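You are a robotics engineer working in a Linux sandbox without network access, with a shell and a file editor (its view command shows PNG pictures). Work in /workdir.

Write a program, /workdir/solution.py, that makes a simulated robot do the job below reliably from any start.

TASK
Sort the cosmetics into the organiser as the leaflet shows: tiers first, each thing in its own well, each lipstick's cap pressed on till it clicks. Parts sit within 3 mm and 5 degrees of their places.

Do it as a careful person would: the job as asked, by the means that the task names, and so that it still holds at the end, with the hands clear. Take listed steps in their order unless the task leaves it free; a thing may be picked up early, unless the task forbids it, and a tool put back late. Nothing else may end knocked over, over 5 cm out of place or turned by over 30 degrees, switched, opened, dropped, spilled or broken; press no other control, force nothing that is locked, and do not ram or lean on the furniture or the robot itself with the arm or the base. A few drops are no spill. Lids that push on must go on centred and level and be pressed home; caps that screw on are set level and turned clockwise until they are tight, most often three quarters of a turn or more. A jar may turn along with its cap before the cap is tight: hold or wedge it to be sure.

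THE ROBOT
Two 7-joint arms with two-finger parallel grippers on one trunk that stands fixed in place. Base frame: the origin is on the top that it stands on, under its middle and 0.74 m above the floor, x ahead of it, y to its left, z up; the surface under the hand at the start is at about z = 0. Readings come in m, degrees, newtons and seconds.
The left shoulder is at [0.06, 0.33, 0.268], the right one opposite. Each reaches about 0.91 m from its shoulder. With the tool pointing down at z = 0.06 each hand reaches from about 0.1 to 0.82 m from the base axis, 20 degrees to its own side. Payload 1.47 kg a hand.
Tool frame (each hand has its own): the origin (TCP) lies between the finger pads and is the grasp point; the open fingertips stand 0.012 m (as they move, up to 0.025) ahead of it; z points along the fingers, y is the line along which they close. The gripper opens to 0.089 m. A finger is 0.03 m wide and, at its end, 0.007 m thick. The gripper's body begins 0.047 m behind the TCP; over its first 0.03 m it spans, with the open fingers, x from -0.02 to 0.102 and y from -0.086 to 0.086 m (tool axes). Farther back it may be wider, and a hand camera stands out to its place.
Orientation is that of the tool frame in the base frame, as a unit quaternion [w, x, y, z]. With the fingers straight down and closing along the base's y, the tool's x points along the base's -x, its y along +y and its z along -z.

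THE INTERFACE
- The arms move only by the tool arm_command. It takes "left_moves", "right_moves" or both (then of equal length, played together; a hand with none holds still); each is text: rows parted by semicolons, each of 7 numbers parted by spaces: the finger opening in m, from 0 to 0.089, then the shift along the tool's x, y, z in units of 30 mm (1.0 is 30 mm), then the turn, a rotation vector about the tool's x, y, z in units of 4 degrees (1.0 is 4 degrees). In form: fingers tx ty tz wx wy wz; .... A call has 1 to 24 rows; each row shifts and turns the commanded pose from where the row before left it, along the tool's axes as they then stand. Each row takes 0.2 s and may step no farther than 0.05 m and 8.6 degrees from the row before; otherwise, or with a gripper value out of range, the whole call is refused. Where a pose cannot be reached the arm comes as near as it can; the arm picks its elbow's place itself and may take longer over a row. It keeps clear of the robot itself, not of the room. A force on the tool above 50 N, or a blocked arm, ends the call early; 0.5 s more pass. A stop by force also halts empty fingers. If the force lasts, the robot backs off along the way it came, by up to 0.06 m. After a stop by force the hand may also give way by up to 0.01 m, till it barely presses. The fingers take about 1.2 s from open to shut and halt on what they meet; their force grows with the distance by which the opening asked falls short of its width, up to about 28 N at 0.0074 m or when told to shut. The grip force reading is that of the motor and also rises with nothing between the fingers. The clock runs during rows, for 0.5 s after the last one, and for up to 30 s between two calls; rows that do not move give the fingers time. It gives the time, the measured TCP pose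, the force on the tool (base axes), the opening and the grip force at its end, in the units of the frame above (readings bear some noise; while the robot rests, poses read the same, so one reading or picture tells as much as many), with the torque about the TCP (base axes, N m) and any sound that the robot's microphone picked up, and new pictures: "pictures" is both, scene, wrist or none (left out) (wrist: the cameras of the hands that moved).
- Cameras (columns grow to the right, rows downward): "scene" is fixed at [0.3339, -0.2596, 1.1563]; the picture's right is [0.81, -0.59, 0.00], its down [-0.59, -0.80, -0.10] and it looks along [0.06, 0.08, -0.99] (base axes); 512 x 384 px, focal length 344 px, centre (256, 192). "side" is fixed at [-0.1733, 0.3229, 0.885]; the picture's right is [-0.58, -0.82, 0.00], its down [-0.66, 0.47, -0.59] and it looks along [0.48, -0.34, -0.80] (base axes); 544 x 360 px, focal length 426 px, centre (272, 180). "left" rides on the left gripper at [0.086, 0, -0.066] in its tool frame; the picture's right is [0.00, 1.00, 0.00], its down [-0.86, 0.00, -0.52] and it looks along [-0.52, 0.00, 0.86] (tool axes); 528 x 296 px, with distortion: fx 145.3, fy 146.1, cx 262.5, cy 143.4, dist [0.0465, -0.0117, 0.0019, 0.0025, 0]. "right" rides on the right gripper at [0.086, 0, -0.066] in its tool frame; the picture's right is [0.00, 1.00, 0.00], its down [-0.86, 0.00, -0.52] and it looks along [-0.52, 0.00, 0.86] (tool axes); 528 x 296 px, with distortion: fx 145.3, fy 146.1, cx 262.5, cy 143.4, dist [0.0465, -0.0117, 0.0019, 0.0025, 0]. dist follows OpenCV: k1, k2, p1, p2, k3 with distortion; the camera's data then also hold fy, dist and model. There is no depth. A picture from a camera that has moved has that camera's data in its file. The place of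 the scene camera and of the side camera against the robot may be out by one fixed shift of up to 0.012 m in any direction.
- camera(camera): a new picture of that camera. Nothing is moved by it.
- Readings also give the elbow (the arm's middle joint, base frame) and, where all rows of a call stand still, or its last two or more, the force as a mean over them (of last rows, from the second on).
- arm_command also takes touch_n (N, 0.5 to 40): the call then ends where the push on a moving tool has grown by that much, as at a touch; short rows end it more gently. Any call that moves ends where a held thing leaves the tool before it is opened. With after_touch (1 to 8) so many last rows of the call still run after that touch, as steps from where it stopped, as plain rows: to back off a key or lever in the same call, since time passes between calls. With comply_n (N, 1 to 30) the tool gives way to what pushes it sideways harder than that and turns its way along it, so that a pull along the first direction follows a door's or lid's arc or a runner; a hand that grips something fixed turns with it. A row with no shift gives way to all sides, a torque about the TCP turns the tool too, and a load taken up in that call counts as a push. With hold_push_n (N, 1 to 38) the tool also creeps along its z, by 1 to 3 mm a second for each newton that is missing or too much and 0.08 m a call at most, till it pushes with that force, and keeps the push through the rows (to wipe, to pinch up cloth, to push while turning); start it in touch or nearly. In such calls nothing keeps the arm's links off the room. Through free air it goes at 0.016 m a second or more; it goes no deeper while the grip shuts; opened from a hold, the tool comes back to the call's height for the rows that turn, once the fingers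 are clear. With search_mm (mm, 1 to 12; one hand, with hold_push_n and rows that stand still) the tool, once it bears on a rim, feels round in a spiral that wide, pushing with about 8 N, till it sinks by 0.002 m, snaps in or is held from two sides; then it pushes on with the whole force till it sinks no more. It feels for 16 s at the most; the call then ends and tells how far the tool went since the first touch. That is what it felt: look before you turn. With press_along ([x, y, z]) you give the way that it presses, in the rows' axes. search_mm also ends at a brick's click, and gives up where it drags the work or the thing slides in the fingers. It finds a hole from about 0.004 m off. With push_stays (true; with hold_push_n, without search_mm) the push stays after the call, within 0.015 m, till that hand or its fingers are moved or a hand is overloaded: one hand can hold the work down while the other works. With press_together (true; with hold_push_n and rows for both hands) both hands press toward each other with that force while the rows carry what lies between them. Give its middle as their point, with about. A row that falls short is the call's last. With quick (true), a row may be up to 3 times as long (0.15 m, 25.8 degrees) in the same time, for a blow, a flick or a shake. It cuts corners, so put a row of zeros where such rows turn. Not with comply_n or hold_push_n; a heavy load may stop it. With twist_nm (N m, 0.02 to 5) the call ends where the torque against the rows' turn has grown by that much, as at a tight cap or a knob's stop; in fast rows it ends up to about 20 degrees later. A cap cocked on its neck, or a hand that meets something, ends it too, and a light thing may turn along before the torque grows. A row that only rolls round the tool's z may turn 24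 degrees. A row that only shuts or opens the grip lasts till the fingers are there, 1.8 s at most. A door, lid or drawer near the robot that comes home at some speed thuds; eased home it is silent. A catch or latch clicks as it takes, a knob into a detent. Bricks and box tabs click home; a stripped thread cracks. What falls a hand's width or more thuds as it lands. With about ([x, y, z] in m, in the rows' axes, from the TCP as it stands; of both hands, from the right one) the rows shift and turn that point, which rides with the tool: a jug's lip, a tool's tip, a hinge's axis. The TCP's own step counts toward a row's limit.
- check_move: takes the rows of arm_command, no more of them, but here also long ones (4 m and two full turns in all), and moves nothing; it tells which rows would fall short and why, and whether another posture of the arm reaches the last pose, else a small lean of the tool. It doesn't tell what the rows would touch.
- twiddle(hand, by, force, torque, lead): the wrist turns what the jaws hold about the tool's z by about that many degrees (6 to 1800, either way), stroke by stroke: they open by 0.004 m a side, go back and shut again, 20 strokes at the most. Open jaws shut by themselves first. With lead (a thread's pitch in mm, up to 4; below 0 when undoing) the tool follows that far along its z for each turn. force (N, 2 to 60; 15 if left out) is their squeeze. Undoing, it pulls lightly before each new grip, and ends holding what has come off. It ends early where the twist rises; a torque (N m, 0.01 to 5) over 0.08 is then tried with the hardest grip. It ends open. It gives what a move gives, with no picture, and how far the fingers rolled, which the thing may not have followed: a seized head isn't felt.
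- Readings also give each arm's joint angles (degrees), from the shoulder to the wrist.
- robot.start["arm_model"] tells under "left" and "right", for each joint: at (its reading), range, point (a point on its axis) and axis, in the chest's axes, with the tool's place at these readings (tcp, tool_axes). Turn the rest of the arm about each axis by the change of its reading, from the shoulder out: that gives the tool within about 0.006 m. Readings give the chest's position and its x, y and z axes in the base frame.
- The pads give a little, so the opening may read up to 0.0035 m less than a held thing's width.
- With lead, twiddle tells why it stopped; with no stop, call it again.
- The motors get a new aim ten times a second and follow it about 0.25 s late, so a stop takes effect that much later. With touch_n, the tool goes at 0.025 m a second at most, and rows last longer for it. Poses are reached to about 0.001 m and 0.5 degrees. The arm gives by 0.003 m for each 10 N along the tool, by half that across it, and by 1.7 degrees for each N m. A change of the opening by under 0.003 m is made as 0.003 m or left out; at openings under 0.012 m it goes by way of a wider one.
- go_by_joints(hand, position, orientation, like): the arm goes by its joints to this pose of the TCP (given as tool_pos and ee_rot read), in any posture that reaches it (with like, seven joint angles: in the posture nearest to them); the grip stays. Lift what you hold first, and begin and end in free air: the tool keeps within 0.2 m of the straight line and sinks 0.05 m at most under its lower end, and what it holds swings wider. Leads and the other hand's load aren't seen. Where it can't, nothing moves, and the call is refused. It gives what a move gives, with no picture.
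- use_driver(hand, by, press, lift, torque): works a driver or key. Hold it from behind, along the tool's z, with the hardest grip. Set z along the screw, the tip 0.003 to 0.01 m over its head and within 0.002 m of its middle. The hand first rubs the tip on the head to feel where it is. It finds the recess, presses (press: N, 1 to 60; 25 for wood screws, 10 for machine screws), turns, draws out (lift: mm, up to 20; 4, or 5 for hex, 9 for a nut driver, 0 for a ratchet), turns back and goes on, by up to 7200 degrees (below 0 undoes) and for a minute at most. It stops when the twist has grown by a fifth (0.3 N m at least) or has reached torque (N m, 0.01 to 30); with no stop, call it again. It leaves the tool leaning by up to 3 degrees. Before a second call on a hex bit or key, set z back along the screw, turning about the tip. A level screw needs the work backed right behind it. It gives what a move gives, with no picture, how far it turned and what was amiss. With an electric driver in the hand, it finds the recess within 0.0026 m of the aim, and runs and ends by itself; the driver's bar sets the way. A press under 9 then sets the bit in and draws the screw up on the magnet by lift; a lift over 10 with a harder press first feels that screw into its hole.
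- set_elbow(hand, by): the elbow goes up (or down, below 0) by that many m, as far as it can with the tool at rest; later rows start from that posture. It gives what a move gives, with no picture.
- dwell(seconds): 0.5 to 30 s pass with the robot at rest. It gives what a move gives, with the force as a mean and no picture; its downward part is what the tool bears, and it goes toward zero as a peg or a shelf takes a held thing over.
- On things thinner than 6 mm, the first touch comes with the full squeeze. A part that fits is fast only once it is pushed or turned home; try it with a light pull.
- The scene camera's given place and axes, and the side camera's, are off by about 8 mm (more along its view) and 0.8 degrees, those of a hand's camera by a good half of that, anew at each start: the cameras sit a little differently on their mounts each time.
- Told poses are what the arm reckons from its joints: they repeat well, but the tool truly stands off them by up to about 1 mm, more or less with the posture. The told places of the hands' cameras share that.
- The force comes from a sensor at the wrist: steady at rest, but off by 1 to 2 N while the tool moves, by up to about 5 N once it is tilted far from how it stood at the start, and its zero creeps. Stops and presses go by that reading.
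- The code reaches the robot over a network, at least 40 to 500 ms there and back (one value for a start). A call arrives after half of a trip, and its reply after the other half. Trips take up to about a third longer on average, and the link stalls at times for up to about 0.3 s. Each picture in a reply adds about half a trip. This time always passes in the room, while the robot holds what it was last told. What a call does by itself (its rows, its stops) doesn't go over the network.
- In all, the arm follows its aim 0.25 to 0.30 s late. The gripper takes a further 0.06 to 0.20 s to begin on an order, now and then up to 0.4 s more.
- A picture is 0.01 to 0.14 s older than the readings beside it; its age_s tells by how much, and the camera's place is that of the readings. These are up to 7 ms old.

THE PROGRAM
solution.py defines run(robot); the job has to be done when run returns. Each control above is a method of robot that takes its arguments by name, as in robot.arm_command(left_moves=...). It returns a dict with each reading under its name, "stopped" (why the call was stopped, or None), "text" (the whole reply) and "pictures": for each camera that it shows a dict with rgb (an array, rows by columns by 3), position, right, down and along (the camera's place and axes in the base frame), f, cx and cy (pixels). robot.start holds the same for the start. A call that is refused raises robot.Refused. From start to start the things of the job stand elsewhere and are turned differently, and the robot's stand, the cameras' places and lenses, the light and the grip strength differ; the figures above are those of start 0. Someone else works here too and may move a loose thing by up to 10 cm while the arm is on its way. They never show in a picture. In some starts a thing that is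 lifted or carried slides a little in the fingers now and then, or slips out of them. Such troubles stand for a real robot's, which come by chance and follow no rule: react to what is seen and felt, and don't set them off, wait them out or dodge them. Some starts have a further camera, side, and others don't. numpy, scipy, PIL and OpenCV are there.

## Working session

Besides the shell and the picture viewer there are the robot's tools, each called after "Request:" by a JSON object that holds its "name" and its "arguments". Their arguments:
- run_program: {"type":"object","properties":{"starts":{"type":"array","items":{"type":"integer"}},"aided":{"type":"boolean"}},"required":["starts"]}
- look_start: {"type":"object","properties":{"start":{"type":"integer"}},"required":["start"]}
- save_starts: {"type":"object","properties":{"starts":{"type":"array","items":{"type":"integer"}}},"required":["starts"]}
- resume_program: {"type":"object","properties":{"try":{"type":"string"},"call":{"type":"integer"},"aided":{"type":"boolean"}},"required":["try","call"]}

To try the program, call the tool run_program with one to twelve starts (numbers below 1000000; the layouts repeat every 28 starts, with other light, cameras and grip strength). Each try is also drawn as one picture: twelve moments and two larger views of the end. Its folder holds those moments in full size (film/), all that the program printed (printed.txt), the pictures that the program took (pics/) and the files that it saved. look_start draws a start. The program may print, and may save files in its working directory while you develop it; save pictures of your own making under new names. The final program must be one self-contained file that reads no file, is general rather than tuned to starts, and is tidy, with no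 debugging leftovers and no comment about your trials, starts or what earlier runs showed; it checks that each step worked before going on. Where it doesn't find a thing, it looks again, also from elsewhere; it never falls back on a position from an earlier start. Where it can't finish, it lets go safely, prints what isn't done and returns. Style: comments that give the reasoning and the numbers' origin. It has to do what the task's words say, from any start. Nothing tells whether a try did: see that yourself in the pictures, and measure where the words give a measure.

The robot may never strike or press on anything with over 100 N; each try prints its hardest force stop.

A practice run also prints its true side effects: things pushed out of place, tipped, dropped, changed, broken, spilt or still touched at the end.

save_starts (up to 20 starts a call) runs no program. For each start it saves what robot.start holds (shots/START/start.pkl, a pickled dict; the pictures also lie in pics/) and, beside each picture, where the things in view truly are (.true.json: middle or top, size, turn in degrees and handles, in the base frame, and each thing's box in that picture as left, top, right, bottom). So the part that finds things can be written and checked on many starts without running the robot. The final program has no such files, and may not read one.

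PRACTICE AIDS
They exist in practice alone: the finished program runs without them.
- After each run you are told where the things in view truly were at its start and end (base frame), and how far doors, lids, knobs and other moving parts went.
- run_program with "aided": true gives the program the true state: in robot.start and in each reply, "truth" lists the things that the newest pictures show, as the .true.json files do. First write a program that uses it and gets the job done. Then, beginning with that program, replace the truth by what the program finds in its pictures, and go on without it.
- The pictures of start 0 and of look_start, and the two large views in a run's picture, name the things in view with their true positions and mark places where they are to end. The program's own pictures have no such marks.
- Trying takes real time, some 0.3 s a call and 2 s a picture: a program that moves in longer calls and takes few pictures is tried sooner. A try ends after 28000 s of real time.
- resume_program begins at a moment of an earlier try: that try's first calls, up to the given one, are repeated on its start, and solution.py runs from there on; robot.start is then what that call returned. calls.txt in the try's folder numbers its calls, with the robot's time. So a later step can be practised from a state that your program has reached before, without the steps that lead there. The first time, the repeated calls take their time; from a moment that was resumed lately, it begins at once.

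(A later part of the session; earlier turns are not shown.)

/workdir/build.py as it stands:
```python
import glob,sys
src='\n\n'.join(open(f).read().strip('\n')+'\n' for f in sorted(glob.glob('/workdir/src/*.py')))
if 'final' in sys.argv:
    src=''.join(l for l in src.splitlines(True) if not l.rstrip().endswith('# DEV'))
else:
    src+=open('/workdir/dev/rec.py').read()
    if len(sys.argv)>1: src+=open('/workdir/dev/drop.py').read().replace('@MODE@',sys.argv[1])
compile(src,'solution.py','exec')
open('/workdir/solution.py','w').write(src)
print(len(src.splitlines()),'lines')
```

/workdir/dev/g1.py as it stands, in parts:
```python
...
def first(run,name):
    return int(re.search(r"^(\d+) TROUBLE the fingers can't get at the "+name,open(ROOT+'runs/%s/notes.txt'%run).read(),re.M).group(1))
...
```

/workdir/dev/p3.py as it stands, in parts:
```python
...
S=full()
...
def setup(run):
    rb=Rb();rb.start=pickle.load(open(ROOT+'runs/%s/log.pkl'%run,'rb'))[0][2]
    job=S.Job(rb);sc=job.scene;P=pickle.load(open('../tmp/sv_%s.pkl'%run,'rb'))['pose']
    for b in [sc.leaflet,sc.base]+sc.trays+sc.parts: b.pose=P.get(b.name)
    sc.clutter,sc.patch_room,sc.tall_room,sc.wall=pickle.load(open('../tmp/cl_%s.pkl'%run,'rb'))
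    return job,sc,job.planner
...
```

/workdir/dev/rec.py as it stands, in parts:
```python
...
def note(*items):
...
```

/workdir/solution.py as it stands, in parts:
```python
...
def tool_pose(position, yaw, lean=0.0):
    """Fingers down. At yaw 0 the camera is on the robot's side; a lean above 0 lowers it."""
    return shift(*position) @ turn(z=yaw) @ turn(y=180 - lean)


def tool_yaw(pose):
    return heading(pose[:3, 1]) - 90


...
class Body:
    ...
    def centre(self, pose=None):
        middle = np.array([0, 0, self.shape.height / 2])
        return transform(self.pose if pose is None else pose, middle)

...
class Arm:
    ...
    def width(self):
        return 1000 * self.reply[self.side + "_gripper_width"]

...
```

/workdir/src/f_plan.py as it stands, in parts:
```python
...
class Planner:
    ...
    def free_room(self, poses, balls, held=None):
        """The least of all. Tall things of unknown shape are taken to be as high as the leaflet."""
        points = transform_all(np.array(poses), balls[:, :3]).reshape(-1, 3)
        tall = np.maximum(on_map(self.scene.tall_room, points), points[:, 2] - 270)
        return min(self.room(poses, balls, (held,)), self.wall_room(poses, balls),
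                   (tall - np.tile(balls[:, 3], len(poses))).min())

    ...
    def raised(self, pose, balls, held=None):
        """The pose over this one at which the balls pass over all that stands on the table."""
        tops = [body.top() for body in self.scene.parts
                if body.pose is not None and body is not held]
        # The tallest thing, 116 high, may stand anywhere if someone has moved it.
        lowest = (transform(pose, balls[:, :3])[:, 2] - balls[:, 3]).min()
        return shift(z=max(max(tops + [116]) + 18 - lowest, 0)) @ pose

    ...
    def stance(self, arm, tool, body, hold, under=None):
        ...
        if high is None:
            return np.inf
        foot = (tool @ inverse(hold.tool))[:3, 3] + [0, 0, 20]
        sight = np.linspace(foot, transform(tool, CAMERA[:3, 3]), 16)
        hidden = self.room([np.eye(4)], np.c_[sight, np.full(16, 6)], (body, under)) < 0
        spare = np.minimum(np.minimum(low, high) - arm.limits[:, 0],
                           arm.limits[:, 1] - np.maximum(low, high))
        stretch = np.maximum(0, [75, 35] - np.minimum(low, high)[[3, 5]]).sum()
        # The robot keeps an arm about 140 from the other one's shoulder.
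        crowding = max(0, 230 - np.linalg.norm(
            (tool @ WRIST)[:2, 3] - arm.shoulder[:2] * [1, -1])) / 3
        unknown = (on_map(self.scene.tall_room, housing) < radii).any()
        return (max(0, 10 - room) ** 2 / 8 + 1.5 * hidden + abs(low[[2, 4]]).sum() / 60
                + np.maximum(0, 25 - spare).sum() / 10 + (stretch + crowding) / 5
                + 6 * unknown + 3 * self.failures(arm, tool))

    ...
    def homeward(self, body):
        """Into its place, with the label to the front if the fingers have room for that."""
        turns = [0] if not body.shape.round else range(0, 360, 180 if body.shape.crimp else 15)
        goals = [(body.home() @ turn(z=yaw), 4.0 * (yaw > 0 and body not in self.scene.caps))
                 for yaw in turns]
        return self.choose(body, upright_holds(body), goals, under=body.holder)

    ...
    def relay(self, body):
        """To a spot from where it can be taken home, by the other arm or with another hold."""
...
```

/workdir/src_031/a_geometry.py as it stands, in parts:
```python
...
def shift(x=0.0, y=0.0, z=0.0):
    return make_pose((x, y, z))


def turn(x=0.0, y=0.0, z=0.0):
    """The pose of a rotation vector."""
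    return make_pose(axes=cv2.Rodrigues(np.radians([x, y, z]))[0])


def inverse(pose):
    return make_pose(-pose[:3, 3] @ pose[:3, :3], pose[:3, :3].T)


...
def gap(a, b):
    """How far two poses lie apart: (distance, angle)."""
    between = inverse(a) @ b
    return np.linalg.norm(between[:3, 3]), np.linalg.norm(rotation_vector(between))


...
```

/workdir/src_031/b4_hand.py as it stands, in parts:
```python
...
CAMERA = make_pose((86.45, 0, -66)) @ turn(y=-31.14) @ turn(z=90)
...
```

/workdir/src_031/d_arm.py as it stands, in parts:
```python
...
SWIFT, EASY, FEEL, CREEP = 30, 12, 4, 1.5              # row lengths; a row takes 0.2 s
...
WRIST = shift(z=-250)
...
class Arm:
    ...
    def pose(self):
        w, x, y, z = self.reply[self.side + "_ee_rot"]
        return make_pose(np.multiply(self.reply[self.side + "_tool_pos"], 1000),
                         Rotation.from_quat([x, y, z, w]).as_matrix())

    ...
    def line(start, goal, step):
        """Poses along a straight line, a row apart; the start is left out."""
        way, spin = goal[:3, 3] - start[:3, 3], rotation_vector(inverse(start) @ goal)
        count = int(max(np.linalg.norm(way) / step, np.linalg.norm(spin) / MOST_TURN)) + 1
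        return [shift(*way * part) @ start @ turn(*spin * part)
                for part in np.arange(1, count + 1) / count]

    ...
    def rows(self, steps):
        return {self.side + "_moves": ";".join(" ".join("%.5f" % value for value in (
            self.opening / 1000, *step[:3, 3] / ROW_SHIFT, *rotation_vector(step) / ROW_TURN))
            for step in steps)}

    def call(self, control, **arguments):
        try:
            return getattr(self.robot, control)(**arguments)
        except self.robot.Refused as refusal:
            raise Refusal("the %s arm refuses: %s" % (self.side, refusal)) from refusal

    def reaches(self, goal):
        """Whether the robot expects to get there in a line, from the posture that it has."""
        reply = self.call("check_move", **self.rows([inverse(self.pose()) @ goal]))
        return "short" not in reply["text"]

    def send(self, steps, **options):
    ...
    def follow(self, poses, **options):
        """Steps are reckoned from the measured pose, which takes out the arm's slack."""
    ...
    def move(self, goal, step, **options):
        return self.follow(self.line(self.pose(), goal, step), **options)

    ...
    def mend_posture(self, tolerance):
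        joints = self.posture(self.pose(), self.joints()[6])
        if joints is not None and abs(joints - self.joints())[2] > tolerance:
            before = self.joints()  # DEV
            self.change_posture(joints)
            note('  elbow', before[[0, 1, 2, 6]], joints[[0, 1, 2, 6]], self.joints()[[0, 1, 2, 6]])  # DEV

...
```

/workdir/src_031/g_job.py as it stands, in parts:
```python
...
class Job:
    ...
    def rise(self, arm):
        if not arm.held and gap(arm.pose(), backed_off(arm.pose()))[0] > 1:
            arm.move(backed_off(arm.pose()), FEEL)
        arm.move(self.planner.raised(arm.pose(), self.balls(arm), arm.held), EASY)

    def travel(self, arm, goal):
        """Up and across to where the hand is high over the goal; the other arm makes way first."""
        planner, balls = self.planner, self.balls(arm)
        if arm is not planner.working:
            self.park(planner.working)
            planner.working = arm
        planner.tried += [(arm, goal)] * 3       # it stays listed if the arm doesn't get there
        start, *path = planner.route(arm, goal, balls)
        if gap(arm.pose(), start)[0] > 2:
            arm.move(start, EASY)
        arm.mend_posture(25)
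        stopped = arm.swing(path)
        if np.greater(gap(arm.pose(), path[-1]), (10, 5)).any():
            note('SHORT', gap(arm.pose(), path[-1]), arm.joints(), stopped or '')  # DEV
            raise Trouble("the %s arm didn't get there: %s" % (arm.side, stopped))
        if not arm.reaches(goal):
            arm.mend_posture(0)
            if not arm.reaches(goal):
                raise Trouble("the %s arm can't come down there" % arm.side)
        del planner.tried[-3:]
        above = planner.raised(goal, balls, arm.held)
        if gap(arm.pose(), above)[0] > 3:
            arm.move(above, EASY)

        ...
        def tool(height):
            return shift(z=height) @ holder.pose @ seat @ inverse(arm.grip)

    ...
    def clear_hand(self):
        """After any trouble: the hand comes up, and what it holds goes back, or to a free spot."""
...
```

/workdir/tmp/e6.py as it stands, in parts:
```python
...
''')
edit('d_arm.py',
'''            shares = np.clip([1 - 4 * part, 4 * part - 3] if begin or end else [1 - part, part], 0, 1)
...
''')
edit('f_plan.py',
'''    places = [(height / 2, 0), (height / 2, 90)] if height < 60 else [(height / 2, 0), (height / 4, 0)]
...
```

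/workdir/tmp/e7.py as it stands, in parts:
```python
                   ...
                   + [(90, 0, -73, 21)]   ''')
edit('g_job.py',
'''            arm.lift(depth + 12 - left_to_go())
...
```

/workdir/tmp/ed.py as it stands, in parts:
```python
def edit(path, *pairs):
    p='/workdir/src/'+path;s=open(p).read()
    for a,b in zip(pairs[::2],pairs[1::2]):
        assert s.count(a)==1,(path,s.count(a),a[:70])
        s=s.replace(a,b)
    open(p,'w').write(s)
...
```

```bash
cd /workdir/tmp; cat ed.py | head -20; python3 - <<'E'
from ed import *
edit('f_plan.py','''        # The robot keeps an arm about 140 from the other one's shoulder.
        crowding = max(0, 230 - np.linalg.norm(
            (tool @ WRIST)[:2, 3] - arm.shoulder[:2] * [1, -1])) / 3
''','''        # The robot keeps the wrist about 140 from the other arm's shoulder, and the camera 95.
        wrist, camera = (np.linalg.norm((tool @ part)[:2, 3] - arm.shoulder[:2] * [1, -1])
                         for part in (WRIST, CAMERA))
        crowding = max(0, 230 - wrist) / 3 + max(0, 120 - camera) ** 2 / 6
''')
E
cd ..; python3 build.py; cd dev; cat > p6.py <<'E'
# offline planning: camera distance to the other shoulder in each plan
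from p3 import *
for run in sys.argv[1:]:
    job,sc,pl=setup(run);out=[];t=time.time()
    def rep(b,plan,c,tag):
        arm,hold,goal=plan;o=arm.shoulder[:2]*[1,-1]
        d=[np.linalg.norm((p@hold.tool@S.CAMERA)[:2,3]-o) for p in (b.pose,goal)]
        lean=np.degrees(np.arccos(np.clip(-(goal@hold.tool)[2,2],-1,1)))
        if tag or c>12 or min(d)<115: out.append('%s:%s%s c%.0f cam%.0f/%.0f l%.0f'%(b.name[:4],tag,arm.side[0],c,*d,lean))
    def home(b):
        for k in range(3):
            plan,c=pl.homeward(b);tag=''
            if plan is None: plan,c=pl.relay(b),0;tag='R'
            if plan is None: out.append(b.name[:4]+':NONE');b.pose=b.home();b.done=True;return
            rep(b,plan,c,tag);pl.working=plan[0];b.pose=plan[2]
            if not tag: b.done=True;return
    for b in sc.tiers: home(b)
    for k,b in enumerate(sc.caps): b.pose=S.shift(400,-500+60*k)
    for b in sc.cosmetics: home(b)
    print(run[9:],'L%d'%(int(run[9:])%28),sc.base.pose[:2,3].round(),' | '.join(out),flush=True)
E
(OMP_NUM_THREADS=1 timeout 550 python3 p6.py 021_start36 026_start53 028_start59 021_start30 > ../tmp/o1.txt 2>&1 &  OMP_NUM_THREADS=1 timeout 550 python3 p6.py 021_start32 021_start49 021_start51 026_start72 021_start42 > ../tmp/o2.txt 2>&1; wait); cat ../tmp/o1.txt ../tmp/o2.txt
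```

```text
def edit(path, *pairs):
    p='/workdir/src/'+path;s=open(p).read()
    for a,b in zip(pairs[::2],pairs[1::2]):
        assert s.count(a)==1,(path,s.count(a),a[:70])
        s=s.replace(a,b)
    open(p,'w').write(s)
def between(path,start,end,new):
    p='/workdir/src/'+path;s=open(p).read()
    assert s.count(start)==1,(path,start)
    i=s.index(start);j=s.index(end,i+1) if end else len(s)
    open(p,'w').write(s[:i]+new+s[j:])
2535 lines
36 L8 [ 228. -160.] low :Rr c0 cam753/1118 l18 | glit:l c14 cam457/150 l18
53 L25 [ 328. -159.] 
59 L3 [ 328. -160.] 
30 L2 [ 328. -260.] 
32 L4 [ 327. -261.] 
49 L21 [ 279. -210.] 
51 L23 [ 328. -359.] 
72 L16 [ 328. -159.] 
42 L14 [278.  41.] 
```

```bash
cd /workdir/tmp; python3 - <<'E'
from ed import *
edit('d_arm.py','''    def reaches(self, goal):
        """Whether the robot expects to get there in a line, from the posture that it has."""
        reply = self.call("check_move", **self.rows([inverse(self.pose()) @ goal]))
        return "short" not in reply["text"]
''','''    def reaches(self, *goals):
        """Whether the robot expects to get there in lines, from the posture that it has."""
        steps = [inverse(a) @ b for a, b in zip((self.pose(), *goals), goals)]
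        return "short" not in self.call("check_move", **self.rows(steps))["text"]
''')
edit('g_job.py','''        arm.move(self.planner.raised(arm.pose(), self.balls(arm), arm.held), EASY)

    def travel''','''        self.climb(arm, self.planner.raised(arm.pose(), self.balls(arm), arm.held))

    def climb(self, arm, high):
        """Straight up. Where the robot is in its own way there, the hand edges aside first."""
        planner, balls = self.planner, self.balls(arm)
        if gap(arm.pose(), high)[0] < 2 or arm.move(high, EASY) or gap(arm.pose(), high)[0] < 10:
            return
        enough = min(planner.free_room([arm.pose()], balls, arm.held), 6) - 1
        for far, bearing in itertools.product((20, 40, 70), range(0, 360, 45)):
            step = shift(*far * turn(z=bearing)[:3, 0])
            corners = step @ arm.pose(), step @ high
            way = arm.line(arm.pose(), corners[0], EASY) + arm.line(*corners, EASY)
            if planner.free_room(way, balls, arm.held) > enough and arm.reaches(*corners):
                note('ASIDE', arm.pose()[:3, 3], step[:3, 3], high[:3, 3])  # DEV
                arm.follow(way)
                return

    def travel''',
'''        if gap(arm.pose(), start)[0] > 2:
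            arm.move(start, EASY)
        arm.mend_posture(25)
''','''        self.climb(arm, start)
        arm.mend_posture(25)
''')
E
cd ..; sed -n 305,325p src/g_job.py; grep -n "self.rise\|climb" src/g_job.py
```

```text
        self.check_neighbours(view, body.centre(), body)
        if np.linalg.norm(body.centre() - body.centre(planned)) > 5:
            raise Trouble("the %s has shifted" % body.name)
        if not self.come_down(arm, backed_off(body.pose @ hold.tool)):
            raise Lost("the hand met something over the %s" % body.name, body)
        self.confirm(arm.look(), body, 3)
        arm.align(body.pose @ hold.tool)
        opening = arm.opening
        arm.fingers(0)
        note('width', body.name, arm.width(), hold.width, opening)  # DEV
        if not -7 < arm.width() - hold.width < 2.5:
            arm.fingers(opening)
            raise Lost("the fingers didn't close on the %s" % body.name, body)
        # The pads have centred and squared it; what it is out by along them stays.
        off = inverse(arm.pose()) @ body.pose @ hold.tool
        off = shift(off[0, 3], 0, off[2, 3]) @ turn(y=rotation_vector(off)[1])
        arm.grip = off @ inverse(hold.tool)
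        arm.held, arm.held_width, arm.taken_from = body, arm.width(), body.pose
        planner.tried.pop()
        self.check_grip(arm, arm.look())

28:        self.climb(arm, self.planner.raised(arm.pose(), self.balls(arm), arm.held))
30:    def climb(self, arm, high):
53:        self.climb(arm, start)
343:        self.rise(arm)
441:        self.rise(arm)
449:        self.rise(arm)
479:        self.rise(arm)
```

```bash
cd /workdir/tmp; python3 - <<'E'
from ed import *
edit('g_job.py','''        if gap(arm.pose(), high)[0] < 2 or arm.move(high, EASY) or gap(arm.pose(), high)[0] < 10:
            return
        enough = min(planner.free_room([arm.pose()], balls, arm.held), 6) - 1
''','''        if gap(arm.pose(), high)[0] > 2:
            arm.move(high, EASY)
        if gap(arm.pose(), high)[0] < 10 or arm.reaches(high):
            return
        enough = 1 if arm.held else min(planner.free_room([arm.pose()], balls), 6) - 1
''')
E
cd ..; python3 build.py final; python3 - <<'E'
# a test of the escape from the stuck moment, with the scene filled in from that try's true places
src=open('/workdir/solution.py').read()
src+='''

def run(robot):
    job = Job(robot)
    right, left = job.arms
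    sc = job.scene
    job.planner.working = left
    sc.base.pose = shift(228, -160) @ turn(z=-90)
    for body in sc.tiers + sc.cosmetics:
        if not body.name.endswith("lipstick"):
            body.pose, body.done = body.home(), True
    left.opening = left.width()
    send = left.send
    def talk(steps, **o):
        r = send(steps, **o)
        print(len(steps), left.pose()[:3, 3].round(), round(tool_yaw(left.pose())), r, 'out of reach' in left.reply['text'])
        return r
    left.send = talk
    print([(b.name, b.centre().round()) for b in sc.tiers], left.width())
    job.clear_hand()
    print('risen')
    job.travel(left, tool_pose((229, 252, 40), 0))
    print('there')
'''
open('/workdir/solution.py','w').write(src)
E
```

```text
2441 lines
```

Request:
{"name": "resume_program", "arguments": {"try": "031_start120", "call": 982}}

```text
start 120: the program ran to its end; ended at 2142 s after 7 calls; force stops 0; side effects: none; picture: runs/033_start120/film.png
truly, at the start (base frame, m): low tier middle [0.27, -0.352, 0.013], turned 0.0 degrees; lipstick middle [0.229, 0.252, 0.038], turned -86.0 degrees; lipstick middle [0.165, 0.247, 0.038], turned -86.0 degrees; lipstick middle [0.175, 0.12, 0.038], turned -86.0 degrees; glitter pot middle [0.17, 0.183, 0.022], turned -86.0 degrees; hair wax pot middle [0.179, 0.056, 0.023], turned -86.0 degrees; middle tier middle [0.292, -0.434, 0.02], turned 10.0 degrees; cologne bottle middle [0.238, 0.125, 0.039], turned -86.0 degrees; primer bottle middle [0.233, 0.188, 0.045], turned -86.0 degrees; foundation bottle middle [0.366, 0.283, 0.047], turned -91.0 degrees; cleansing milk bottle middle [0.363, 0.155, 0.046], turned -91.0 degrees; high tier middle [0.338, -0.566, 0.028], turned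 -155.0 degrees; hand cream tube middle [0.429, 0.218, 0.053], turned -91.0 degrees; aloe gel bottle middle [0.427, 0.154, 0.06], turned -91.0 degrees; mascara middle [0.365, 0.219, 0.052], turned -91.0 degrees; blusher brush middle [0.362, 0.091, 0.055], turned -91.0 degrees
truly, at the end (base frame, m): low tier middle [0.177, -0.16, 0.023], turned -90.0 degrees; lipstick middle [0.229, 0.252, 0.038], turned -86.0 degrees; lipstick middle [0.165, 0.247, 0.038], turned -86.0 degrees; lipstick middle [0.174, 0.12, 0.038], turned -86.0 degrees; glitter pot middle [0.176, -0.209, 0.038], turned 135.0 degrees; hair wax pot middle [0.177, -0.258, 0.039], turned -90.0 degrees; middle tier middle [0.228, -0.159, 0.03], turned -90.0 degrees; cologne bottle middle [0.228, -0.062, 0.066], turned -90.0 degrees; primer bottle middle [0.228, -0.127, 0.072], turned -90.0 degrees; foundation bottle middle [0.228, -0.193, 0.073], turned -89.0 degrees; cleansing milk bottle middle [0.227, -0.257, 0.072], turned -89.0 degrees; high tier middle [0.279, -0.16, 0.038], turned -90.0 degrees; hand cream tube middle [0.279, -0.062, 0.093], turned -90.0 degrees; aloe gel bottle middle [0.279, -0.112, 0.1], turned -91.0 degrees; mascara middle [0.279, -0.159, 0.092], turned -91.0 degrees; blusher brush middle [0.279, -0.209, 0.095], turned -90.0 degrees
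[('low tier', array([ 177., -160.,   22.])), ('middle tier', array([ 228., -160.,   30.])), ('high tier', array([ 279., -160.,   38.]))] 33.2
5 [ 183. -258.  148.] 0 None True
7 [ 202. -257.  202.] 0 None False
risen
14 [288. 123. 199.] 0 None False
5 [230. 251. 198.] 0 None False
there
```

```bash
cd /workdir; cp -r src src_034; python3 build.py final; awk 'length>100' solution.py | wc -l; grep -c "DEV\|note(\|traceback\|pickle" solution.py; tail -12 solution.py; cp solution.py tmp/final_034.py
```

```text
2441 lines
0
0
                print(trouble)


def run(robot):
    job = Job(robot)
    try:
        job.sort()
    except (Trouble, ValueError) as trouble:
        print(trouble)
    job.finish()
    undone = [body.name for body in job.undone()]
    print("not done: " + ", ".join(undone) if undone else "all is in its place")
```

Request:
{"name": "run_program", "arguments": {"starts": [122,123,124,125,126,127,137,142,143,148]}}

```text
start 122: the program ran to its end; ended at 2472 s after 1346 calls; force stops 0; side effects: none; picture: runs/034_start122/film.png
truly, at the start (base frame, m): low tier middle [0.388, -0.251, 0.013], turned 3.0 degrees; lipstick middle [0.343, 0.342, 0.038], turned -86.0 degrees; lipstick middle [0.279, 0.337, 0.038], turned -86.0 degrees; lipstick middle [0.288, 0.209, 0.038], turned -86.0 degrees; glitter pot middle [0.284, 0.273, 0.022], turned -86.0 degrees; hair wax pot middle [0.293, 0.145, 0.023], turned -86.0 degrees; middle tier middle [0.361, -0.329, 0.02], turned -3.0 degrees; cologne bottle middle [0.352, 0.214, 0.039], turned -86.0 degrees; primer bottle middle [0.347, 0.278, 0.045], turned -86.0 degrees; foundation bottle middle [0.465, 0.35, 0.047], turned -88.0 degrees; cleansing milk bottle middle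 [0.469, 0.222, 0.046], turned -88.0 degrees; high tier middle [0.449, -0.445, 0.028], turned -157.0 degrees; hand cream tube middle [0.531, 0.288, 0.053], turned -88.0 degrees; aloe gel bottle middle [0.533, 0.224, 0.06], turned -88.0 degrees; mascara middle [0.467, 0.286, 0.052], turned -88.0 degrees; blusher brush middle [0.471, 0.158, 0.055], turned -88.0 degrees
truly, at the end (base frame, m): low tier middle [0.277, -0.06, 0.023], turned -90.0 degrees; lipstick middle [0.277, 0.038, 0.054], turned -89.0 degrees; lipstick middle [0.276, -0.011, 0.054], turned -90.0 degrees; lipstick middle [0.277, -0.06, 0.054], turned -91.0 degrees; glitter pot middle [0.276, -0.109, 0.038], turned -89.0 degrees; hair wax pot middle [0.276, -0.157, 0.039], turned -90.0 degrees; middle tier middle [0.328, -0.06, 0.03], turned -90.0 degrees; cologne bottle middle [0.329, 0.037, 0.066], turned -90.0 degrees; primer bottle middle [0.329, -0.028, 0.072], turned -90.0 degrees; foundation bottle middle [0.329, -0.093, 0.073], turned -90.0 degrees; cleansing milk bottle middle [0.328, -0.159, 0.072], turned -90.0 degrees; high tier middle [0.379, -0.06, 0.038], turned -90.0 degrees; hand cream tube middle [0.379, 0.038, 0.093], turned -89.0 degrees; aloe gel bottle middle [0.379, -0.012, 0.1], turned -90.0 degrees; mascara middle [0.379, -0.061, 0.092], turned -89.0 degrees; blusher brush middle [0.379, -0.11, 0.095], turned -90.0 degrees
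the red cap has slipped out of the fingers
the pink cap has slipped out of the fingers
the red cap has slipped out of the fingers
the pink cap has slipped out of the fingers
the fingers can't get at the pink cap
the fingers can't get at the pink cap
the fingers can't get at the pink cap
the fingers can't get at the pink cap
the fingers can't get at the pink cap
the fingers can't get at the pink cap
not done: pink cap

start 123: the program ran to its end; ended at 2016 s after 1119 calls; force stops 0; side effects: none; picture: runs/034_start123/film.png
truly, at the start (base frame, m): low tier middle [0.27, -0.302, 0.013], turned 0.0 degrees; lipstick middle [0.26, 0.321, 0.038], turned -89.0 degrees; lipstick middle [0.196, 0.32, 0.038], turned -89.0 degrees; lipstick middle [0.198, 0.192, 0.038], turned -89.0 degrees; glitter pot middle [0.197, 0.256, 0.022], turned -89.0 degrees; hair wax pot middle [0.2, 0.128, 0.023], turned -89.0 degrees; middle tier middle [0.288, -0.385, 0.02], turned 9.0 degrees; cologne bottle middle [0.262, 0.193, 0.039], turned -89.0 degrees; primer bottle middle [0.261, 0.257, 0.045], turned -89.0 degrees; foundation bottle middle [0.39, 0.296, 0.047], turned -78.0 degrees; cleansing milk bottle middle [0.417, 0.17, 0.046], turned -78.0 degrees; high tier middle [0.213, -0.521, 0.028], turned 21.0 degrees; hand cream tube middle [0.466, 0.246, 0.053], turned -78.0 degrees; aloe gel bottle middle [0.479, 0.184, 0.06], turned -78.0 degrees; mascara middle [0.403, 0.233, 0.052], turned -78.0 degrees; blusher brush middle [0.43, 0.108, 0.055], turned -78.0 degrees
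truly, at the end (base frame, m): low tier middle [0.177, -0.111, 0.023], turned -90.0 degrees; lipstick middle [0.176, -0.012, 0.054], turned -92.0 degrees; lipstick middle [0.177, -0.061, 0.054], turned 104.0 degrees; lipstick middle [0.177, -0.111, 0.054], turned -90.0 degrees; glitter pot middle [0.176, -0.16, 0.038], turned 104.0 degrees; hair wax pot middle [0.177, -0.208, 0.039], turned -90.0 degrees; middle tier middle [0.228, -0.11, 0.03], turned -90.0 degrees; cologne bottle middle [0.227, -0.012, 0.066], turned -89.0 degrees; primer bottle middle [0.227, -0.078, 0.072], turned -90.0 degrees; foundation bottle middle [0.228, -0.143, 0.073], turned -90.0 degrees; cleansing milk bottle middle [0.229, -0.208, 0.072], turned -89.0 degrees; high tier middle [0.279, -0.11, 0.038], turned -90.0 degrees; hand cream tube middle [0.279, -0.013, 0.093], turned -90.0 degrees; aloe gel bottle middle [0.279, -0.061, 0.1], turned -88.0 degrees; mascara middle [0.279, -0.11, 0.092], turned -91.0 degrees; blusher brush middle [0.28, -0.16, 0.095], turned -89.0 degrees
all is in its place

start 124: the program ran to its end; ended at 2437 s after 1138 calls; force stops 0; side effects: none; picture: runs/034_start124/film.png
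truly, at the start (base frame, m): low tier middle [0.272, -0.238, 0.013], turned 179.0 degrees; lipstick middle [0.272, 0.345, 0.038], turned -82.0 degrees; lipstick middle [0.208, 0.336, 0.038], turned -82.0 degrees; lipstick middle [0.226, 0.209, 0.038], turned -82.0 degrees; glitter pot middle [0.217, 0.273, 0.022], turned -82.0 degrees; hair wax pot middle [0.235, 0.146, 0.023], turned -82.0 degrees; middle tier middle [0.359, -0.366, 0.02], turned 11.0 degrees; cologne bottle middle [0.29, 0.218, 0.039], turned -82.0 degrees; primer bottle middle [0.281, 0.282, 0.045], turned -82.0 degrees; foundation bottle middle [0.47, 0.38, 0.047], turned -91.0 degrees; cleansing milk bottle middle [0.466, 0.252, 0.046], turned -91.0 degrees; high tier middle [0.323, -0.543, 0.028], turned -135.0 degrees; hand cream tube middle [0.532, 0.315, 0.053], turned -91.0 degrees; aloe gel bottle middle [0.53, 0.251, 0.06], turned -91.0 degrees; mascara middle [0.468, 0.316, 0.052], turned -91.0 degrees; blusher brush middle [0.465, 0.188, 0.055], turned -91.0 degrees
truly, at the end (base frame, m): low tier middle [0.278, -0.06, 0.023], turned -90.0 degrees; lipstick middle [0.278, 0.038, 0.054], turned 165.0 degrees; lipstick middle [0.277, -0.011, 0.054], turned 104.0 degrees; lipstick middle [0.278, -0.06, 0.054], turned -91.0 degrees; glitter pot middle [0.277, -0.109, 0.038], turned -90.0 degrees; hair wax pot middle [0.277, -0.158, 0.039], turned -91.0 degrees; middle tier middle [0.328, -0.06, 0.03], turned -90.0 degrees; cologne bottle middle [0.327, 0.037, 0.066], turned -89.0 degrees; primer bottle middle [0.328, -0.028, 0.072], turned -89.0 degrees; foundation bottle middle [0.327, -0.093, 0.073], turned -91.0 degrees; cleansing milk bottle middle [0.328, -0.159, 0.072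], turned -90.0 degrees; high tier middle [0.379, -0.06, 0.038], turned -90.0 degrees; hand cream tube middle [0.379, 0.038, 0.093], turned -90.0 degrees; aloe gel bottle middle [0.379, -0.011, 0.1], turned -90.0 degrees; mascara middle [0.379, -0.06, 0.092], turned -91.0 degrees; blusher brush middle [0.38, -0.11, 0.095], turned -89.0 degrees
the right arm can't come down there
all is in its place

start 125: the program ran to its end; ended at 2364 s after 1220 calls; force stops 0; side effects: none; picture: runs/034_start125/film.png
truly, at the start (base frame, m): low tier middle [0.361, -0.448, 0.013], turned -3.0 degrees; lipstick middle [0.192, 0.149, 0.038], turned -69.0 degrees; lipstick middle [0.133, 0.126, 0.038], turned -69.0 degrees; lipstick middle [0.178, 0.007, 0.038], turned -69.0 degrees; glitter pot middle [0.156, 0.067, 0.022], turned -69.0 degrees; hair wax pot middle [0.201, -0.053, 0.023], turned -69.0 degrees; middle tier middle [0.36, -0.54, 0.02], turned 11.0 degrees; cologne bottle middle [0.238, 0.03, 0.039], turned -69.0 degrees; primer bottle middle [0.215, 0.089, 0.045], turned -69.0 degrees; foundation bottle middle [0.46, 0.146, 0.047], turned -90.0 degrees; cleansing milk bottle middle [0.46, 0.018, 0.046], turned -90.0 degrees; high tier middle [0.327, -0.66, 0.028], turned -166.0 degrees; hand cream tube middle [0.524, 0.082, 0.053], turned -90.0 degrees; aloe gel bottle middle [0.524, 0.018, 0.06], turned -90.0 degrees; mascara middle [0.46, 0.082, 0.052], turned -90.0 degrees; blusher brush middle [0.46, -0.046, 0.055], turned -90.0 degrees
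truly, at the end (base frame, m): low tier middle [0.277, -0.26, 0.023], turned -90.0 degrees; lipstick middle [0.277, -0.162, 0.054], turned -88.0 degrees; lipstick middle [0.276, -0.211, 0.054], turned -90.0 degrees; lipstick middle [0.277, -0.26, 0.054], turned -81.0 degrees; glitter pot middle [0.276, -0.308, 0.038], turned -90.0 degrees; hair wax pot middle [0.276, -0.358, 0.039], turned -91.0 degrees; middle tier middle [0.328, -0.26, 0.03], turned -90.0 degrees; cologne bottle middle [0.328, -0.162, 0.066], turned -89.0 degrees; primer bottle middle [0.328, -0.228, 0.072], turned -90.0 degrees; foundation bottle middle [0.328, -0.293, 0.073], turned -90.0 degrees; cleansing milk bottle middle [0.327, -0.358, 0.072], turned -90.0 degrees; high tier middle [0.379, -0.259, 0.038], turned -90.0 degrees; hand cream tube middle [0.378, -0.162, 0.093], turned -88.0 degrees; aloe gel bottle middle [0.379, -0.21, 0.1], turned -90.0 degrees; mascara middle [0.378, -0.259, 0.092], turned -90.0 degrees; blusher brush middle [0.378, -0.308, 0.095], turned -89.0 degrees
the pink cap has slipped out of the fingers
the hand met something over the pink cap
the hand met something over the pink cap
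all is in its place

start 126: the program ran to its end; ended at 2307 s after 1080 calls; force stops 0; side effects: none; picture: runs/034_start126/film.png
truly, at the start (base frame, m): low tier middle [0.27, -0.148, 0.013], turned -5.0 degrees; lipstick middle [0.317, 0.483, 0.038], turned -99.0 degrees; lipstick middle [0.253, 0.493, 0.038], turned -99.0 degrees; lipstick middle [0.234, 0.366, 0.038], turned -99.0 degrees; glitter pot middle [0.244, 0.43, 0.022], turned -99.0 degrees; hair wax pot middle [0.225, 0.303, 0.023], turned -99.0 degrees; middle tier middle [0.19, -0.222, 0.02], turned 0.0 degrees; cologne bottle middle [0.298, 0.357, 0.039], turned -99.0 degrees; primer bottle middle [0.307, 0.42, 0.045], turned -99.0 degrees; foundation bottle middle [0.428, 0.449, 0.047], turned -84.0 degrees; cleansing milk bottle middle [0.441, 0.321, 0.046], turned -84.0 degrees; high tier middle [0.407, -0.354, 0.028], turned 8.0 degrees; hand cream tube middle [0.498, 0.392, 0.053], turned -84.0 degrees; aloe gel bottle middle [0.505, 0.328, 0.06], turned -84.0 degrees; mascara middle [0.434, 0.385, 0.052], turned -84.0 degrees; blusher brush middle [0.448, 0.258, 0.055], turned -84.0 degrees
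truly, at the end (base frame, m): low tier middle [0.227, 0.04, 0.023], turned -90.0 degrees; lipstick middle [0.227, 0.137, 0.054], turned -90.0 degrees; lipstick middle [0.226, 0.088, 0.054], turned -89.0 degrees; lipstick middle [0.226, 0.04, 0.054], turned 90.0 degrees; glitter pot middle [0.226, -0.009, 0.038], turned 75.0 degrees; hair wax pot middle [0.227, -0.058, 0.039], turned -90.0 degrees; middle tier middle [0.278, 0.04, 0.03], turned -90.0 degrees; cologne bottle middle [0.278, 0.138, 0.066], turned -90.0 degrees; primer bottle middle [0.278, 0.072, 0.072], turned -90.0 degrees; foundation bottle middle [0.278, 0.007, 0.073], turned -89.0 degrees; cleansing milk bottle middle [0.278, -0.058, 0.072], turned -89.0 degrees; high tier middle [0.329, 0.04, 0.038], turned -90.0 degrees; hand cream tube middle [0.329, 0.137, 0.093], turned -87.0 degrees; aloe gel bottle middle [0.33, 0.088, 0.1], turned -90.0 degrees; mascara middle [0.329, 0.039, 0.092], turned -90.0 degrees; blusher brush middle [0.329, -0.009, 0.095], turned -90.0 degrees
all is in its place

start 127: the program ran to its end; ended at 1826 s after 1026 calls; force stops 0; side effects: none; picture: runs/034_start127/film.png
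truly, at the start (base frame, m): low tier middle [0.37, -0.452, 0.013], turned 0.0 degrees; lipstick middle [0.231, 0.152, 0.038], turned -100.0 degrees; lipstick middle [0.168, 0.163, 0.038], turned -100.0 degrees; lipstick middle [0.146, 0.037, 0.038], turned -100.0 degrees; glitter pot middle [0.157, 0.1, 0.022], turned -100.0 degrees; hair wax pot middle [0.135, -0.026, 0.023], turned -100.0 degrees; middle tier middle [0.346, -0.528, 0.02], turned 0.0 degrees; cologne bottle middle [0.209, 0.026, 0.039], turned -100.0 degrees; primer bottle middle [0.22, 0.089, 0.045], turned -100.0 degrees; foundation bottle middle [0.466, 0.142, 0.047], turned -94.0 degrees; cleansing milk bottle middle [0.456, 0.014, 0.046], turned -94.0 degrees; high tier middle [0.321, -0.687, 0.028], turned 149.0 degrees; hand cream tube middle [0.524, 0.073, 0.053], turned -94.0 degrees; aloe gel bottle middle [0.52, 0.009, 0.06], turned -94.0 degrees; mascara middle [0.461, 0.078, 0.052], turned -94.0 degrees; blusher brush middle [0.451, -0.05, 0.055], turned -94.0 degrees
truly, at the end (base frame, m): low tier middle [0.277, -0.26, 0.023], turned -90.0 degrees; lipstick middle [0.278, -0.162, 0.054], turned -90.0 degrees; lipstick middle [0.278, -0.211, 0.054], turned -91.0 degrees; lipstick middle [0.278, -0.26, 0.054], turned -91.0 degrees; glitter pot middle [0.277, -0.309, 0.038], turned -90.0 degrees; hair wax pot middle [0.278, -0.358, 0.039], turned -90.0 degrees; middle tier middle [0.329, -0.26, 0.03], turned -90.0 degrees; cologne bottle middle [0.329, -0.162, 0.066], turned -90.0 degrees; primer bottle middle [0.328, -0.227, 0.072], turned -92.0 degrees; foundation bottle middle [0.328, -0.293, 0.073], turned -90.0 degrees; cleansing milk bottle middle [0.329, -0.358, 0.072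], turned -90.0 degrees; high tier middle [0.379, -0.26, 0.038], turned -90.0 degrees; hand cream tube middle [0.379, -0.162, 0.093], turned -92.0 degrees; aloe gel bottle middle [0.378, -0.21, 0.1], turned -91.0 degrees; mascara middle [0.378, -0.259, 0.092], turned -91.0 degrees; blusher brush middle [0.379, -0.308, 0.095], turned -90.0 degrees
all is in its place

start 137: the program ran to its end; ended at 2184 s after 1115 calls; force stops 0; side effects: none; picture: runs/034_start137/film.png
truly, at the start (base frame, m): low tier middle [0.326, -0.341, 0.013], turned 0.0 degrees; lipstick middle [0.253, 0.272, 0.038], turned -82.0 degrees; lipstick middle [0.189, 0.262, 0.038], turned -82.0 degrees; lipstick middle [0.208, 0.136, 0.038], turned -82.0 degrees; glitter pot middle [0.199, 0.199, 0.022], turned -82.0 degrees; hair wax pot middle [0.218, 0.073, 0.023], turned -82.0 degrees; middle tier middle [0.355, -0.413, 0.02], turned 3.0 degrees; cologne bottle middle [0.272, 0.145, 0.039], turned -82.0 degrees; primer bottle middle [0.262, 0.209, 0.045], turned -82.0 degrees; foundation bottle middle [0.449, 0.287, 0.047], turned -91.0 degrees; cleansing milk bottle middle [0.446, 0.159, 0.046], turned -91.0 degrees; high tier middle [0.4, -0.518, 0.028], turned -10.0 degrees; hand cream tube middle [0.512, 0.222, 0.053], turned -91.0 degrees; aloe gel bottle middle [0.51, 0.158, 0.06], turned -91.0 degrees; mascara middle [0.448, 0.223, 0.052], turned -91.0 degrees; blusher brush middle [0.445, 0.095, 0.055], turned -91.0 degrees
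truly, at the end (base frame, m): low tier middle [0.277, -0.159, 0.023], turned -90.0 degrees; lipstick middle [0.276, -0.11, 0.054], turned 30.0 degrees; lipstick middle [0.277, -0.159, 0.054], turned -91.0 degrees; glitter pot middle [0.277, -0.208, 0.038], turned -90.0 degrees; hair wax pot middle [0.276, -0.257, 0.039], turned -90.0 degrees; middle tier middle [0.328, -0.159, 0.03], turned -90.0 degrees; cologne bottle middle [0.329, -0.061, 0.066], turned -90.0 degrees; primer bottle middle [0.329, -0.126, 0.072], turned -90.0 degrees; foundation bottle middle [0.329, -0.193, 0.073], turned -91.0 degrees; cleansing milk bottle middle [0.328, -0.257, 0.072], turned -91.0 degrees; high tier middle [0.379, -0.16, 0.038], turned -90.0 degrees; hand cream tube middle [0.378, -0.062, 0.093], turned -90.0 degrees; aloe gel bottle middle [0.379, -0.111, 0.1], turned -90.0 degrees; mascara middle [0.378, -0.16, 0.092], turned -91.0 degrees; blusher brush middle [0.379, -0.21, 0.095], turned -91.0 degrees; kabuki brush middle [0.379, -0.258, 0.086], turned -90.0 degrees
the middle tier isn't where it was
all is in its place

start 142: the program ran to its end; ended at 2199 s after 1161 calls; force stops 0; side effects: none; picture: runs/034_start142/film.png
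truly, at the start (base frame, m): low tier middle [0.367, -0.459, 0.013], turned -5.0 degrees; lipstick middle [0.22, 0.172, 0.038], turned -66.0 degrees; lipstick middle [0.162, 0.146, 0.038], turned -66.0 degrees; lipstick middle [0.215, 0.029, 0.038], turned -66.0 degrees; glitter pot middle [0.189, 0.087, 0.022], turned -66.0 degrees; hair wax pot middle [0.242, -0.029, 0.023], turned -66.0 degrees; middle tier middle [0.374, -0.577, 0.02], turned 13.0 degrees; cologne bottle middle [0.273, 0.056, 0.039], turned -66.0 degrees; primer bottle middle [0.247, 0.114, 0.045], turned -66.0 degrees; foundation bottle middle [0.489, 0.142, 0.047], turned -70.0 degrees; cleansing milk bottle middle [0.532, 0.022, 0.046], turned -70.0 degrees; high tier middle [0.286, -0.729, 0.028], turned -17.0 degrees; hand cream tube middle [0.571, 0.104, 0.053], turned -70.0 degrees; aloe gel bottle middle [0.593, 0.044, 0.06], turned -70.0 degrees; mascara middle [0.511, 0.082, 0.052], turned -70.0 degrees; blusher brush middle [0.554, -0.038, 0.055], turned -70.0 degrees
truly, at the end (base frame, m): low tier middle [0.277, -0.26, 0.023], turned -90.0 degrees; lipstick middle [0.277, -0.162, 0.054], turned -89.0 degrees; lipstick middle [0.276, -0.21, 0.054], turned -89.0 degrees; lipstick middle [0.277, -0.259, 0.054], turned -89.0 degrees; glitter pot middle [0.277, -0.308, 0.038], turned -88.0 degrees; hair wax pot middle [0.276, -0.358, 0.039], turned -91.0 degrees; middle tier middle [0.328, -0.26, 0.03], turned -90.0 degrees; cologne bottle middle [0.328, -0.162, 0.066], turned -89.0 degrees; primer bottle middle [0.328, -0.227, 0.072], turned -90.0 degrees; foundation bottle middle [0.329, -0.292, 0.073], turned -90.0 degrees; cleansing milk bottle middle [0.329, -0.357, 0.072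], turned -89.0 degrees; high tier middle [0.379, -0.26, 0.038], turned -90.0 degrees; hand cream tube middle [0.379, -0.162, 0.093], turned -90.0 degrees; aloe gel bottle middle [0.379, -0.212, 0.1], turned -90.0 degrees; mascara middle [0.379, -0.261, 0.092], turned -91.0 degrees; blusher brush middle [0.379, -0.309, 0.095], turned -90.0 degrees
the purple cap isn't where it was
all is in its place

start 143: the program ran to its end; ended at 2369 s after 1188 calls; force stops 0; side effects: none; picture: runs/034_start143/film.png
truly, at the start (base frame, m): low tier middle [0.385, -0.366, 0.013], turned 6.0 degrees; lipstick middle [0.233, 0.249, 0.038], turned -78.0 degrees; lipstick middle [0.17, 0.236, 0.038], turned -78.0 degrees; lipstick middle [0.197, 0.111, 0.038], turned -78.0 degrees; glitter pot middle [0.183, 0.173, 0.022], turned -78.0 degrees; hair wax pot middle [0.21, 0.048, 0.023], turned -78.0 degrees; middle tier middle [0.302, -0.449, 0.02], turned 3.0 degrees; cologne bottle middle [0.259, 0.124, 0.039], turned -78.0 degrees; primer bottle middle [0.246, 0.186, 0.045], turned -78.0 degrees; foundation bottle middle [0.454, 0.294, 0.047], turned -90.0 degrees; cleansing milk bottle middle [0.454, 0.166, 0.046], turned -90.0 degrees; high tier middle [0.418, -0.566, 0.028], turned -158.0 degrees; hand cream tube middle [0.518, 0.23, 0.053], turned -90.0 degrees; aloe gel bottle middle [0.518, 0.166, 0.06], turned -90.0 degrees; mascara middle [0.454, 0.23, 0.052], turned -90.0 degrees; blusher brush middle [0.454, 0.102, 0.055], turned -90.0 degrees
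truly, at the end (base frame, m): low tier middle [0.277, -0.16, 0.023], turned -90.0 degrees; lipstick middle [0.277, -0.062, 0.054], turned -90.0 degrees; lipstick middle [0.277, -0.111, 0.054], turned -90.0 degrees; lipstick middle [0.277, -0.16, 0.054], turned -89.0 degrees; glitter pot middle [0.277, -0.209, 0.038], turned -90.0 degrees; hair wax pot middle [0.276, -0.258, 0.039], turned -90.0 degrees; middle tier middle [0.328, -0.16, 0.03], turned -90.0 degrees; cologne bottle middle [0.328, -0.063, 0.066], turned -90.0 degrees; primer bottle middle [0.329, -0.127, 0.072], turned -90.0 degrees; foundation bottle middle [0.329, -0.193, 0.073], turned -90.0 degrees; cleansing milk bottle middle [0.328, -0.258, 0.072], turned -90.0 degrees; high tier middle [0.379, -0.16, 0.038], turned -90.0 degrees; hand cream tube middle [0.378, -0.062, 0.093], turned -88.0 degrees; aloe gel bottle middle [0.379, -0.111, 0.1], turned -90.0 degrees; mascara middle [0.379, -0.16, 0.092], turned -90.0 degrees; blusher brush middle [0.379, -0.209, 0.095], turned -89.0 degrees
the low tier has slipped out of the fingers
the purple cap has slipped out of the fingers
all is in its place

start 148: the program ran to its end; ended at 2491 s after 1311 calls; force stops 0; side effects: none; picture: runs/034_start148/film.png
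truly, at the start (base frame, m): low tier middle [0.27, -0.352, 0.013], turned 0.0 degrees; lipstick middle [0.229, 0.252, 0.038], turned -86.0 degrees; lipstick middle [0.165, 0.247, 0.038], turned -86.0 degrees; lipstick middle [0.175, 0.12, 0.038], turned -86.0 degrees; glitter pot middle [0.17, 0.183, 0.022], turned -86.0 degrees; hair wax pot middle [0.179, 0.056, 0.023], turned -86.0 degrees; middle tier middle [0.292, -0.434, 0.02], turned 10.0 degrees; cologne bottle middle [0.238, 0.124, 0.039], turned -86.0 degrees; primer bottle middle [0.234, 0.188, 0.045], turned -86.0 degrees; foundation bottle middle [0.366, 0.283, 0.047], turned -91.0 degrees; cleansing milk bottle middle [0.363, 0.155, 0.046], turned -91.0 degrees; high tier middle [0.338, -0.566, 0.028], turned -155.0 degrees; hand cream tube middle [0.429, 0.218, 0.053], turned -91.0 degrees; aloe gel bottle middle [0.427, 0.154, 0.06], turned -91.0 degrees; mascara middle [0.365, 0.219, 0.052], turned -91.0 degrees; blusher brush middle [0.362, 0.091, 0.055], turned -91.0 degrees
truly, at the end (base frame, m): low tier middle [0.177, -0.16, 0.023], turned -90.0 degrees; lipstick middle [0.177, -0.062, 0.054], turned -92.0 degrees; lipstick middle [0.177, -0.111, 0.054], turned 45.0 degrees; lipstick middle [0.177, -0.16, 0.054], turned -90.0 degrees; glitter pot middle [0.177, -0.208, 0.038], turned 136.0 degrees; hair wax pot middle [0.178, -0.257, 0.039], turned -90.0 degrees; middle tier middle [0.228, -0.16, 0.03], turned -90.0 degrees; cologne bottle middle [0.227, -0.062, 0.066], turned -89.0 degrees; primer bottle middle [0.227, -0.128, 0.072], turned -90.0 degrees; foundation bottle middle [0.227, -0.192, 0.073], turned -90.0 degrees; cleansing milk bottle middle [0.228, -0.258, 0.072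], turned -91.0 degrees; high tier middle [0.279, -0.16, 0.038], turned -90.0 degrees; hand cream tube middle [0.279, -0.062, 0.093], turned -89.0 degrees; aloe gel bottle middle [0.279, -0.111, 0.1], turned -90.0 degrees; mascara middle [0.279, -0.16, 0.092], turned -90.0 degrees; blusher brush middle [0.278, -0.209, 0.095], turned -89.0 degrees
the low tier has slipped out of the fingers
the pink cap has slipped out of the fingers
all is in its place
```

```bash
cd /workdir; ls runs/034_start122/film | tr '\n' ' '; ls runs/034_start122/pics | grep png | sort -n | tail -32 | tr '\n' ' '; cat dev/at.py | head -40
```

```text
00_0s.png 01_55s.png 02_124s.png 03_231s.png 04_357s.png 05_558s.png 06_855s.png 07_1070s.png 08_1316s.png 09_1624s.png 10_2106s.png 11_2472s.png 1217_right.png 1221_right.png 1226_right.png 1232_right.png 1235_right.png 1244_right.png 1248_right.png 1264_right.png 1268_right.png 1273_right.png 1281_right.png 1286_right.png 1291_right.png 1298_right.png 1303_right.png 1311_right.png 1318_right.png 1325_right.png 1334_right.png 1342_right.png 1346_right.png 1351_right.png 1356_right.png 1359_right.png 1367_right.png 1371_right.png 1384_right.png 1387_right.png 1393_right.png 1397_right.png 1401_right.png 1407_right.png from st import *
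# at.py SIZE RUN:x,y,z:lo-hi[:n] crops round a point from the nearest views
size=int(sys.argv[1]);ims=[];RR={}
for arg in sys.argv[2:]:
    run,p,rng,*n=arg.split(':');R=RR.get(run) or RR.setdefault(run,Run(run));p=np.array(eval(p),float);lo,hi=map(int,rng.split('-'))
    vs=[(k,R.view(k)[0]) for k in R.looks() if lo<=k<=hi];vs=[(k,v) for k,v in vs if v.clear[v.cells(p[None])][0]]
    for k,v in sorted(vs,key=lambda kv:np.linalg.norm(kv[1].eye-p))[:int(n[0]) if n else 3]:
        c=v.project(p[None]);u=c[0][0];r=max(20,95*145/c[1][0]);sc=size/2/r
        ims.append(label(cv2.warpAffine(bright(v),np.array([[sc,0,size/2-u[0]*sc],[0,sc,size/2-u[1]*sc]]),(size,size),flags=cv2.INTER_CUBIC),'%s %d'%(run[9:],k)))
montage(ims,'../tmp/a.png',1300//size)
```

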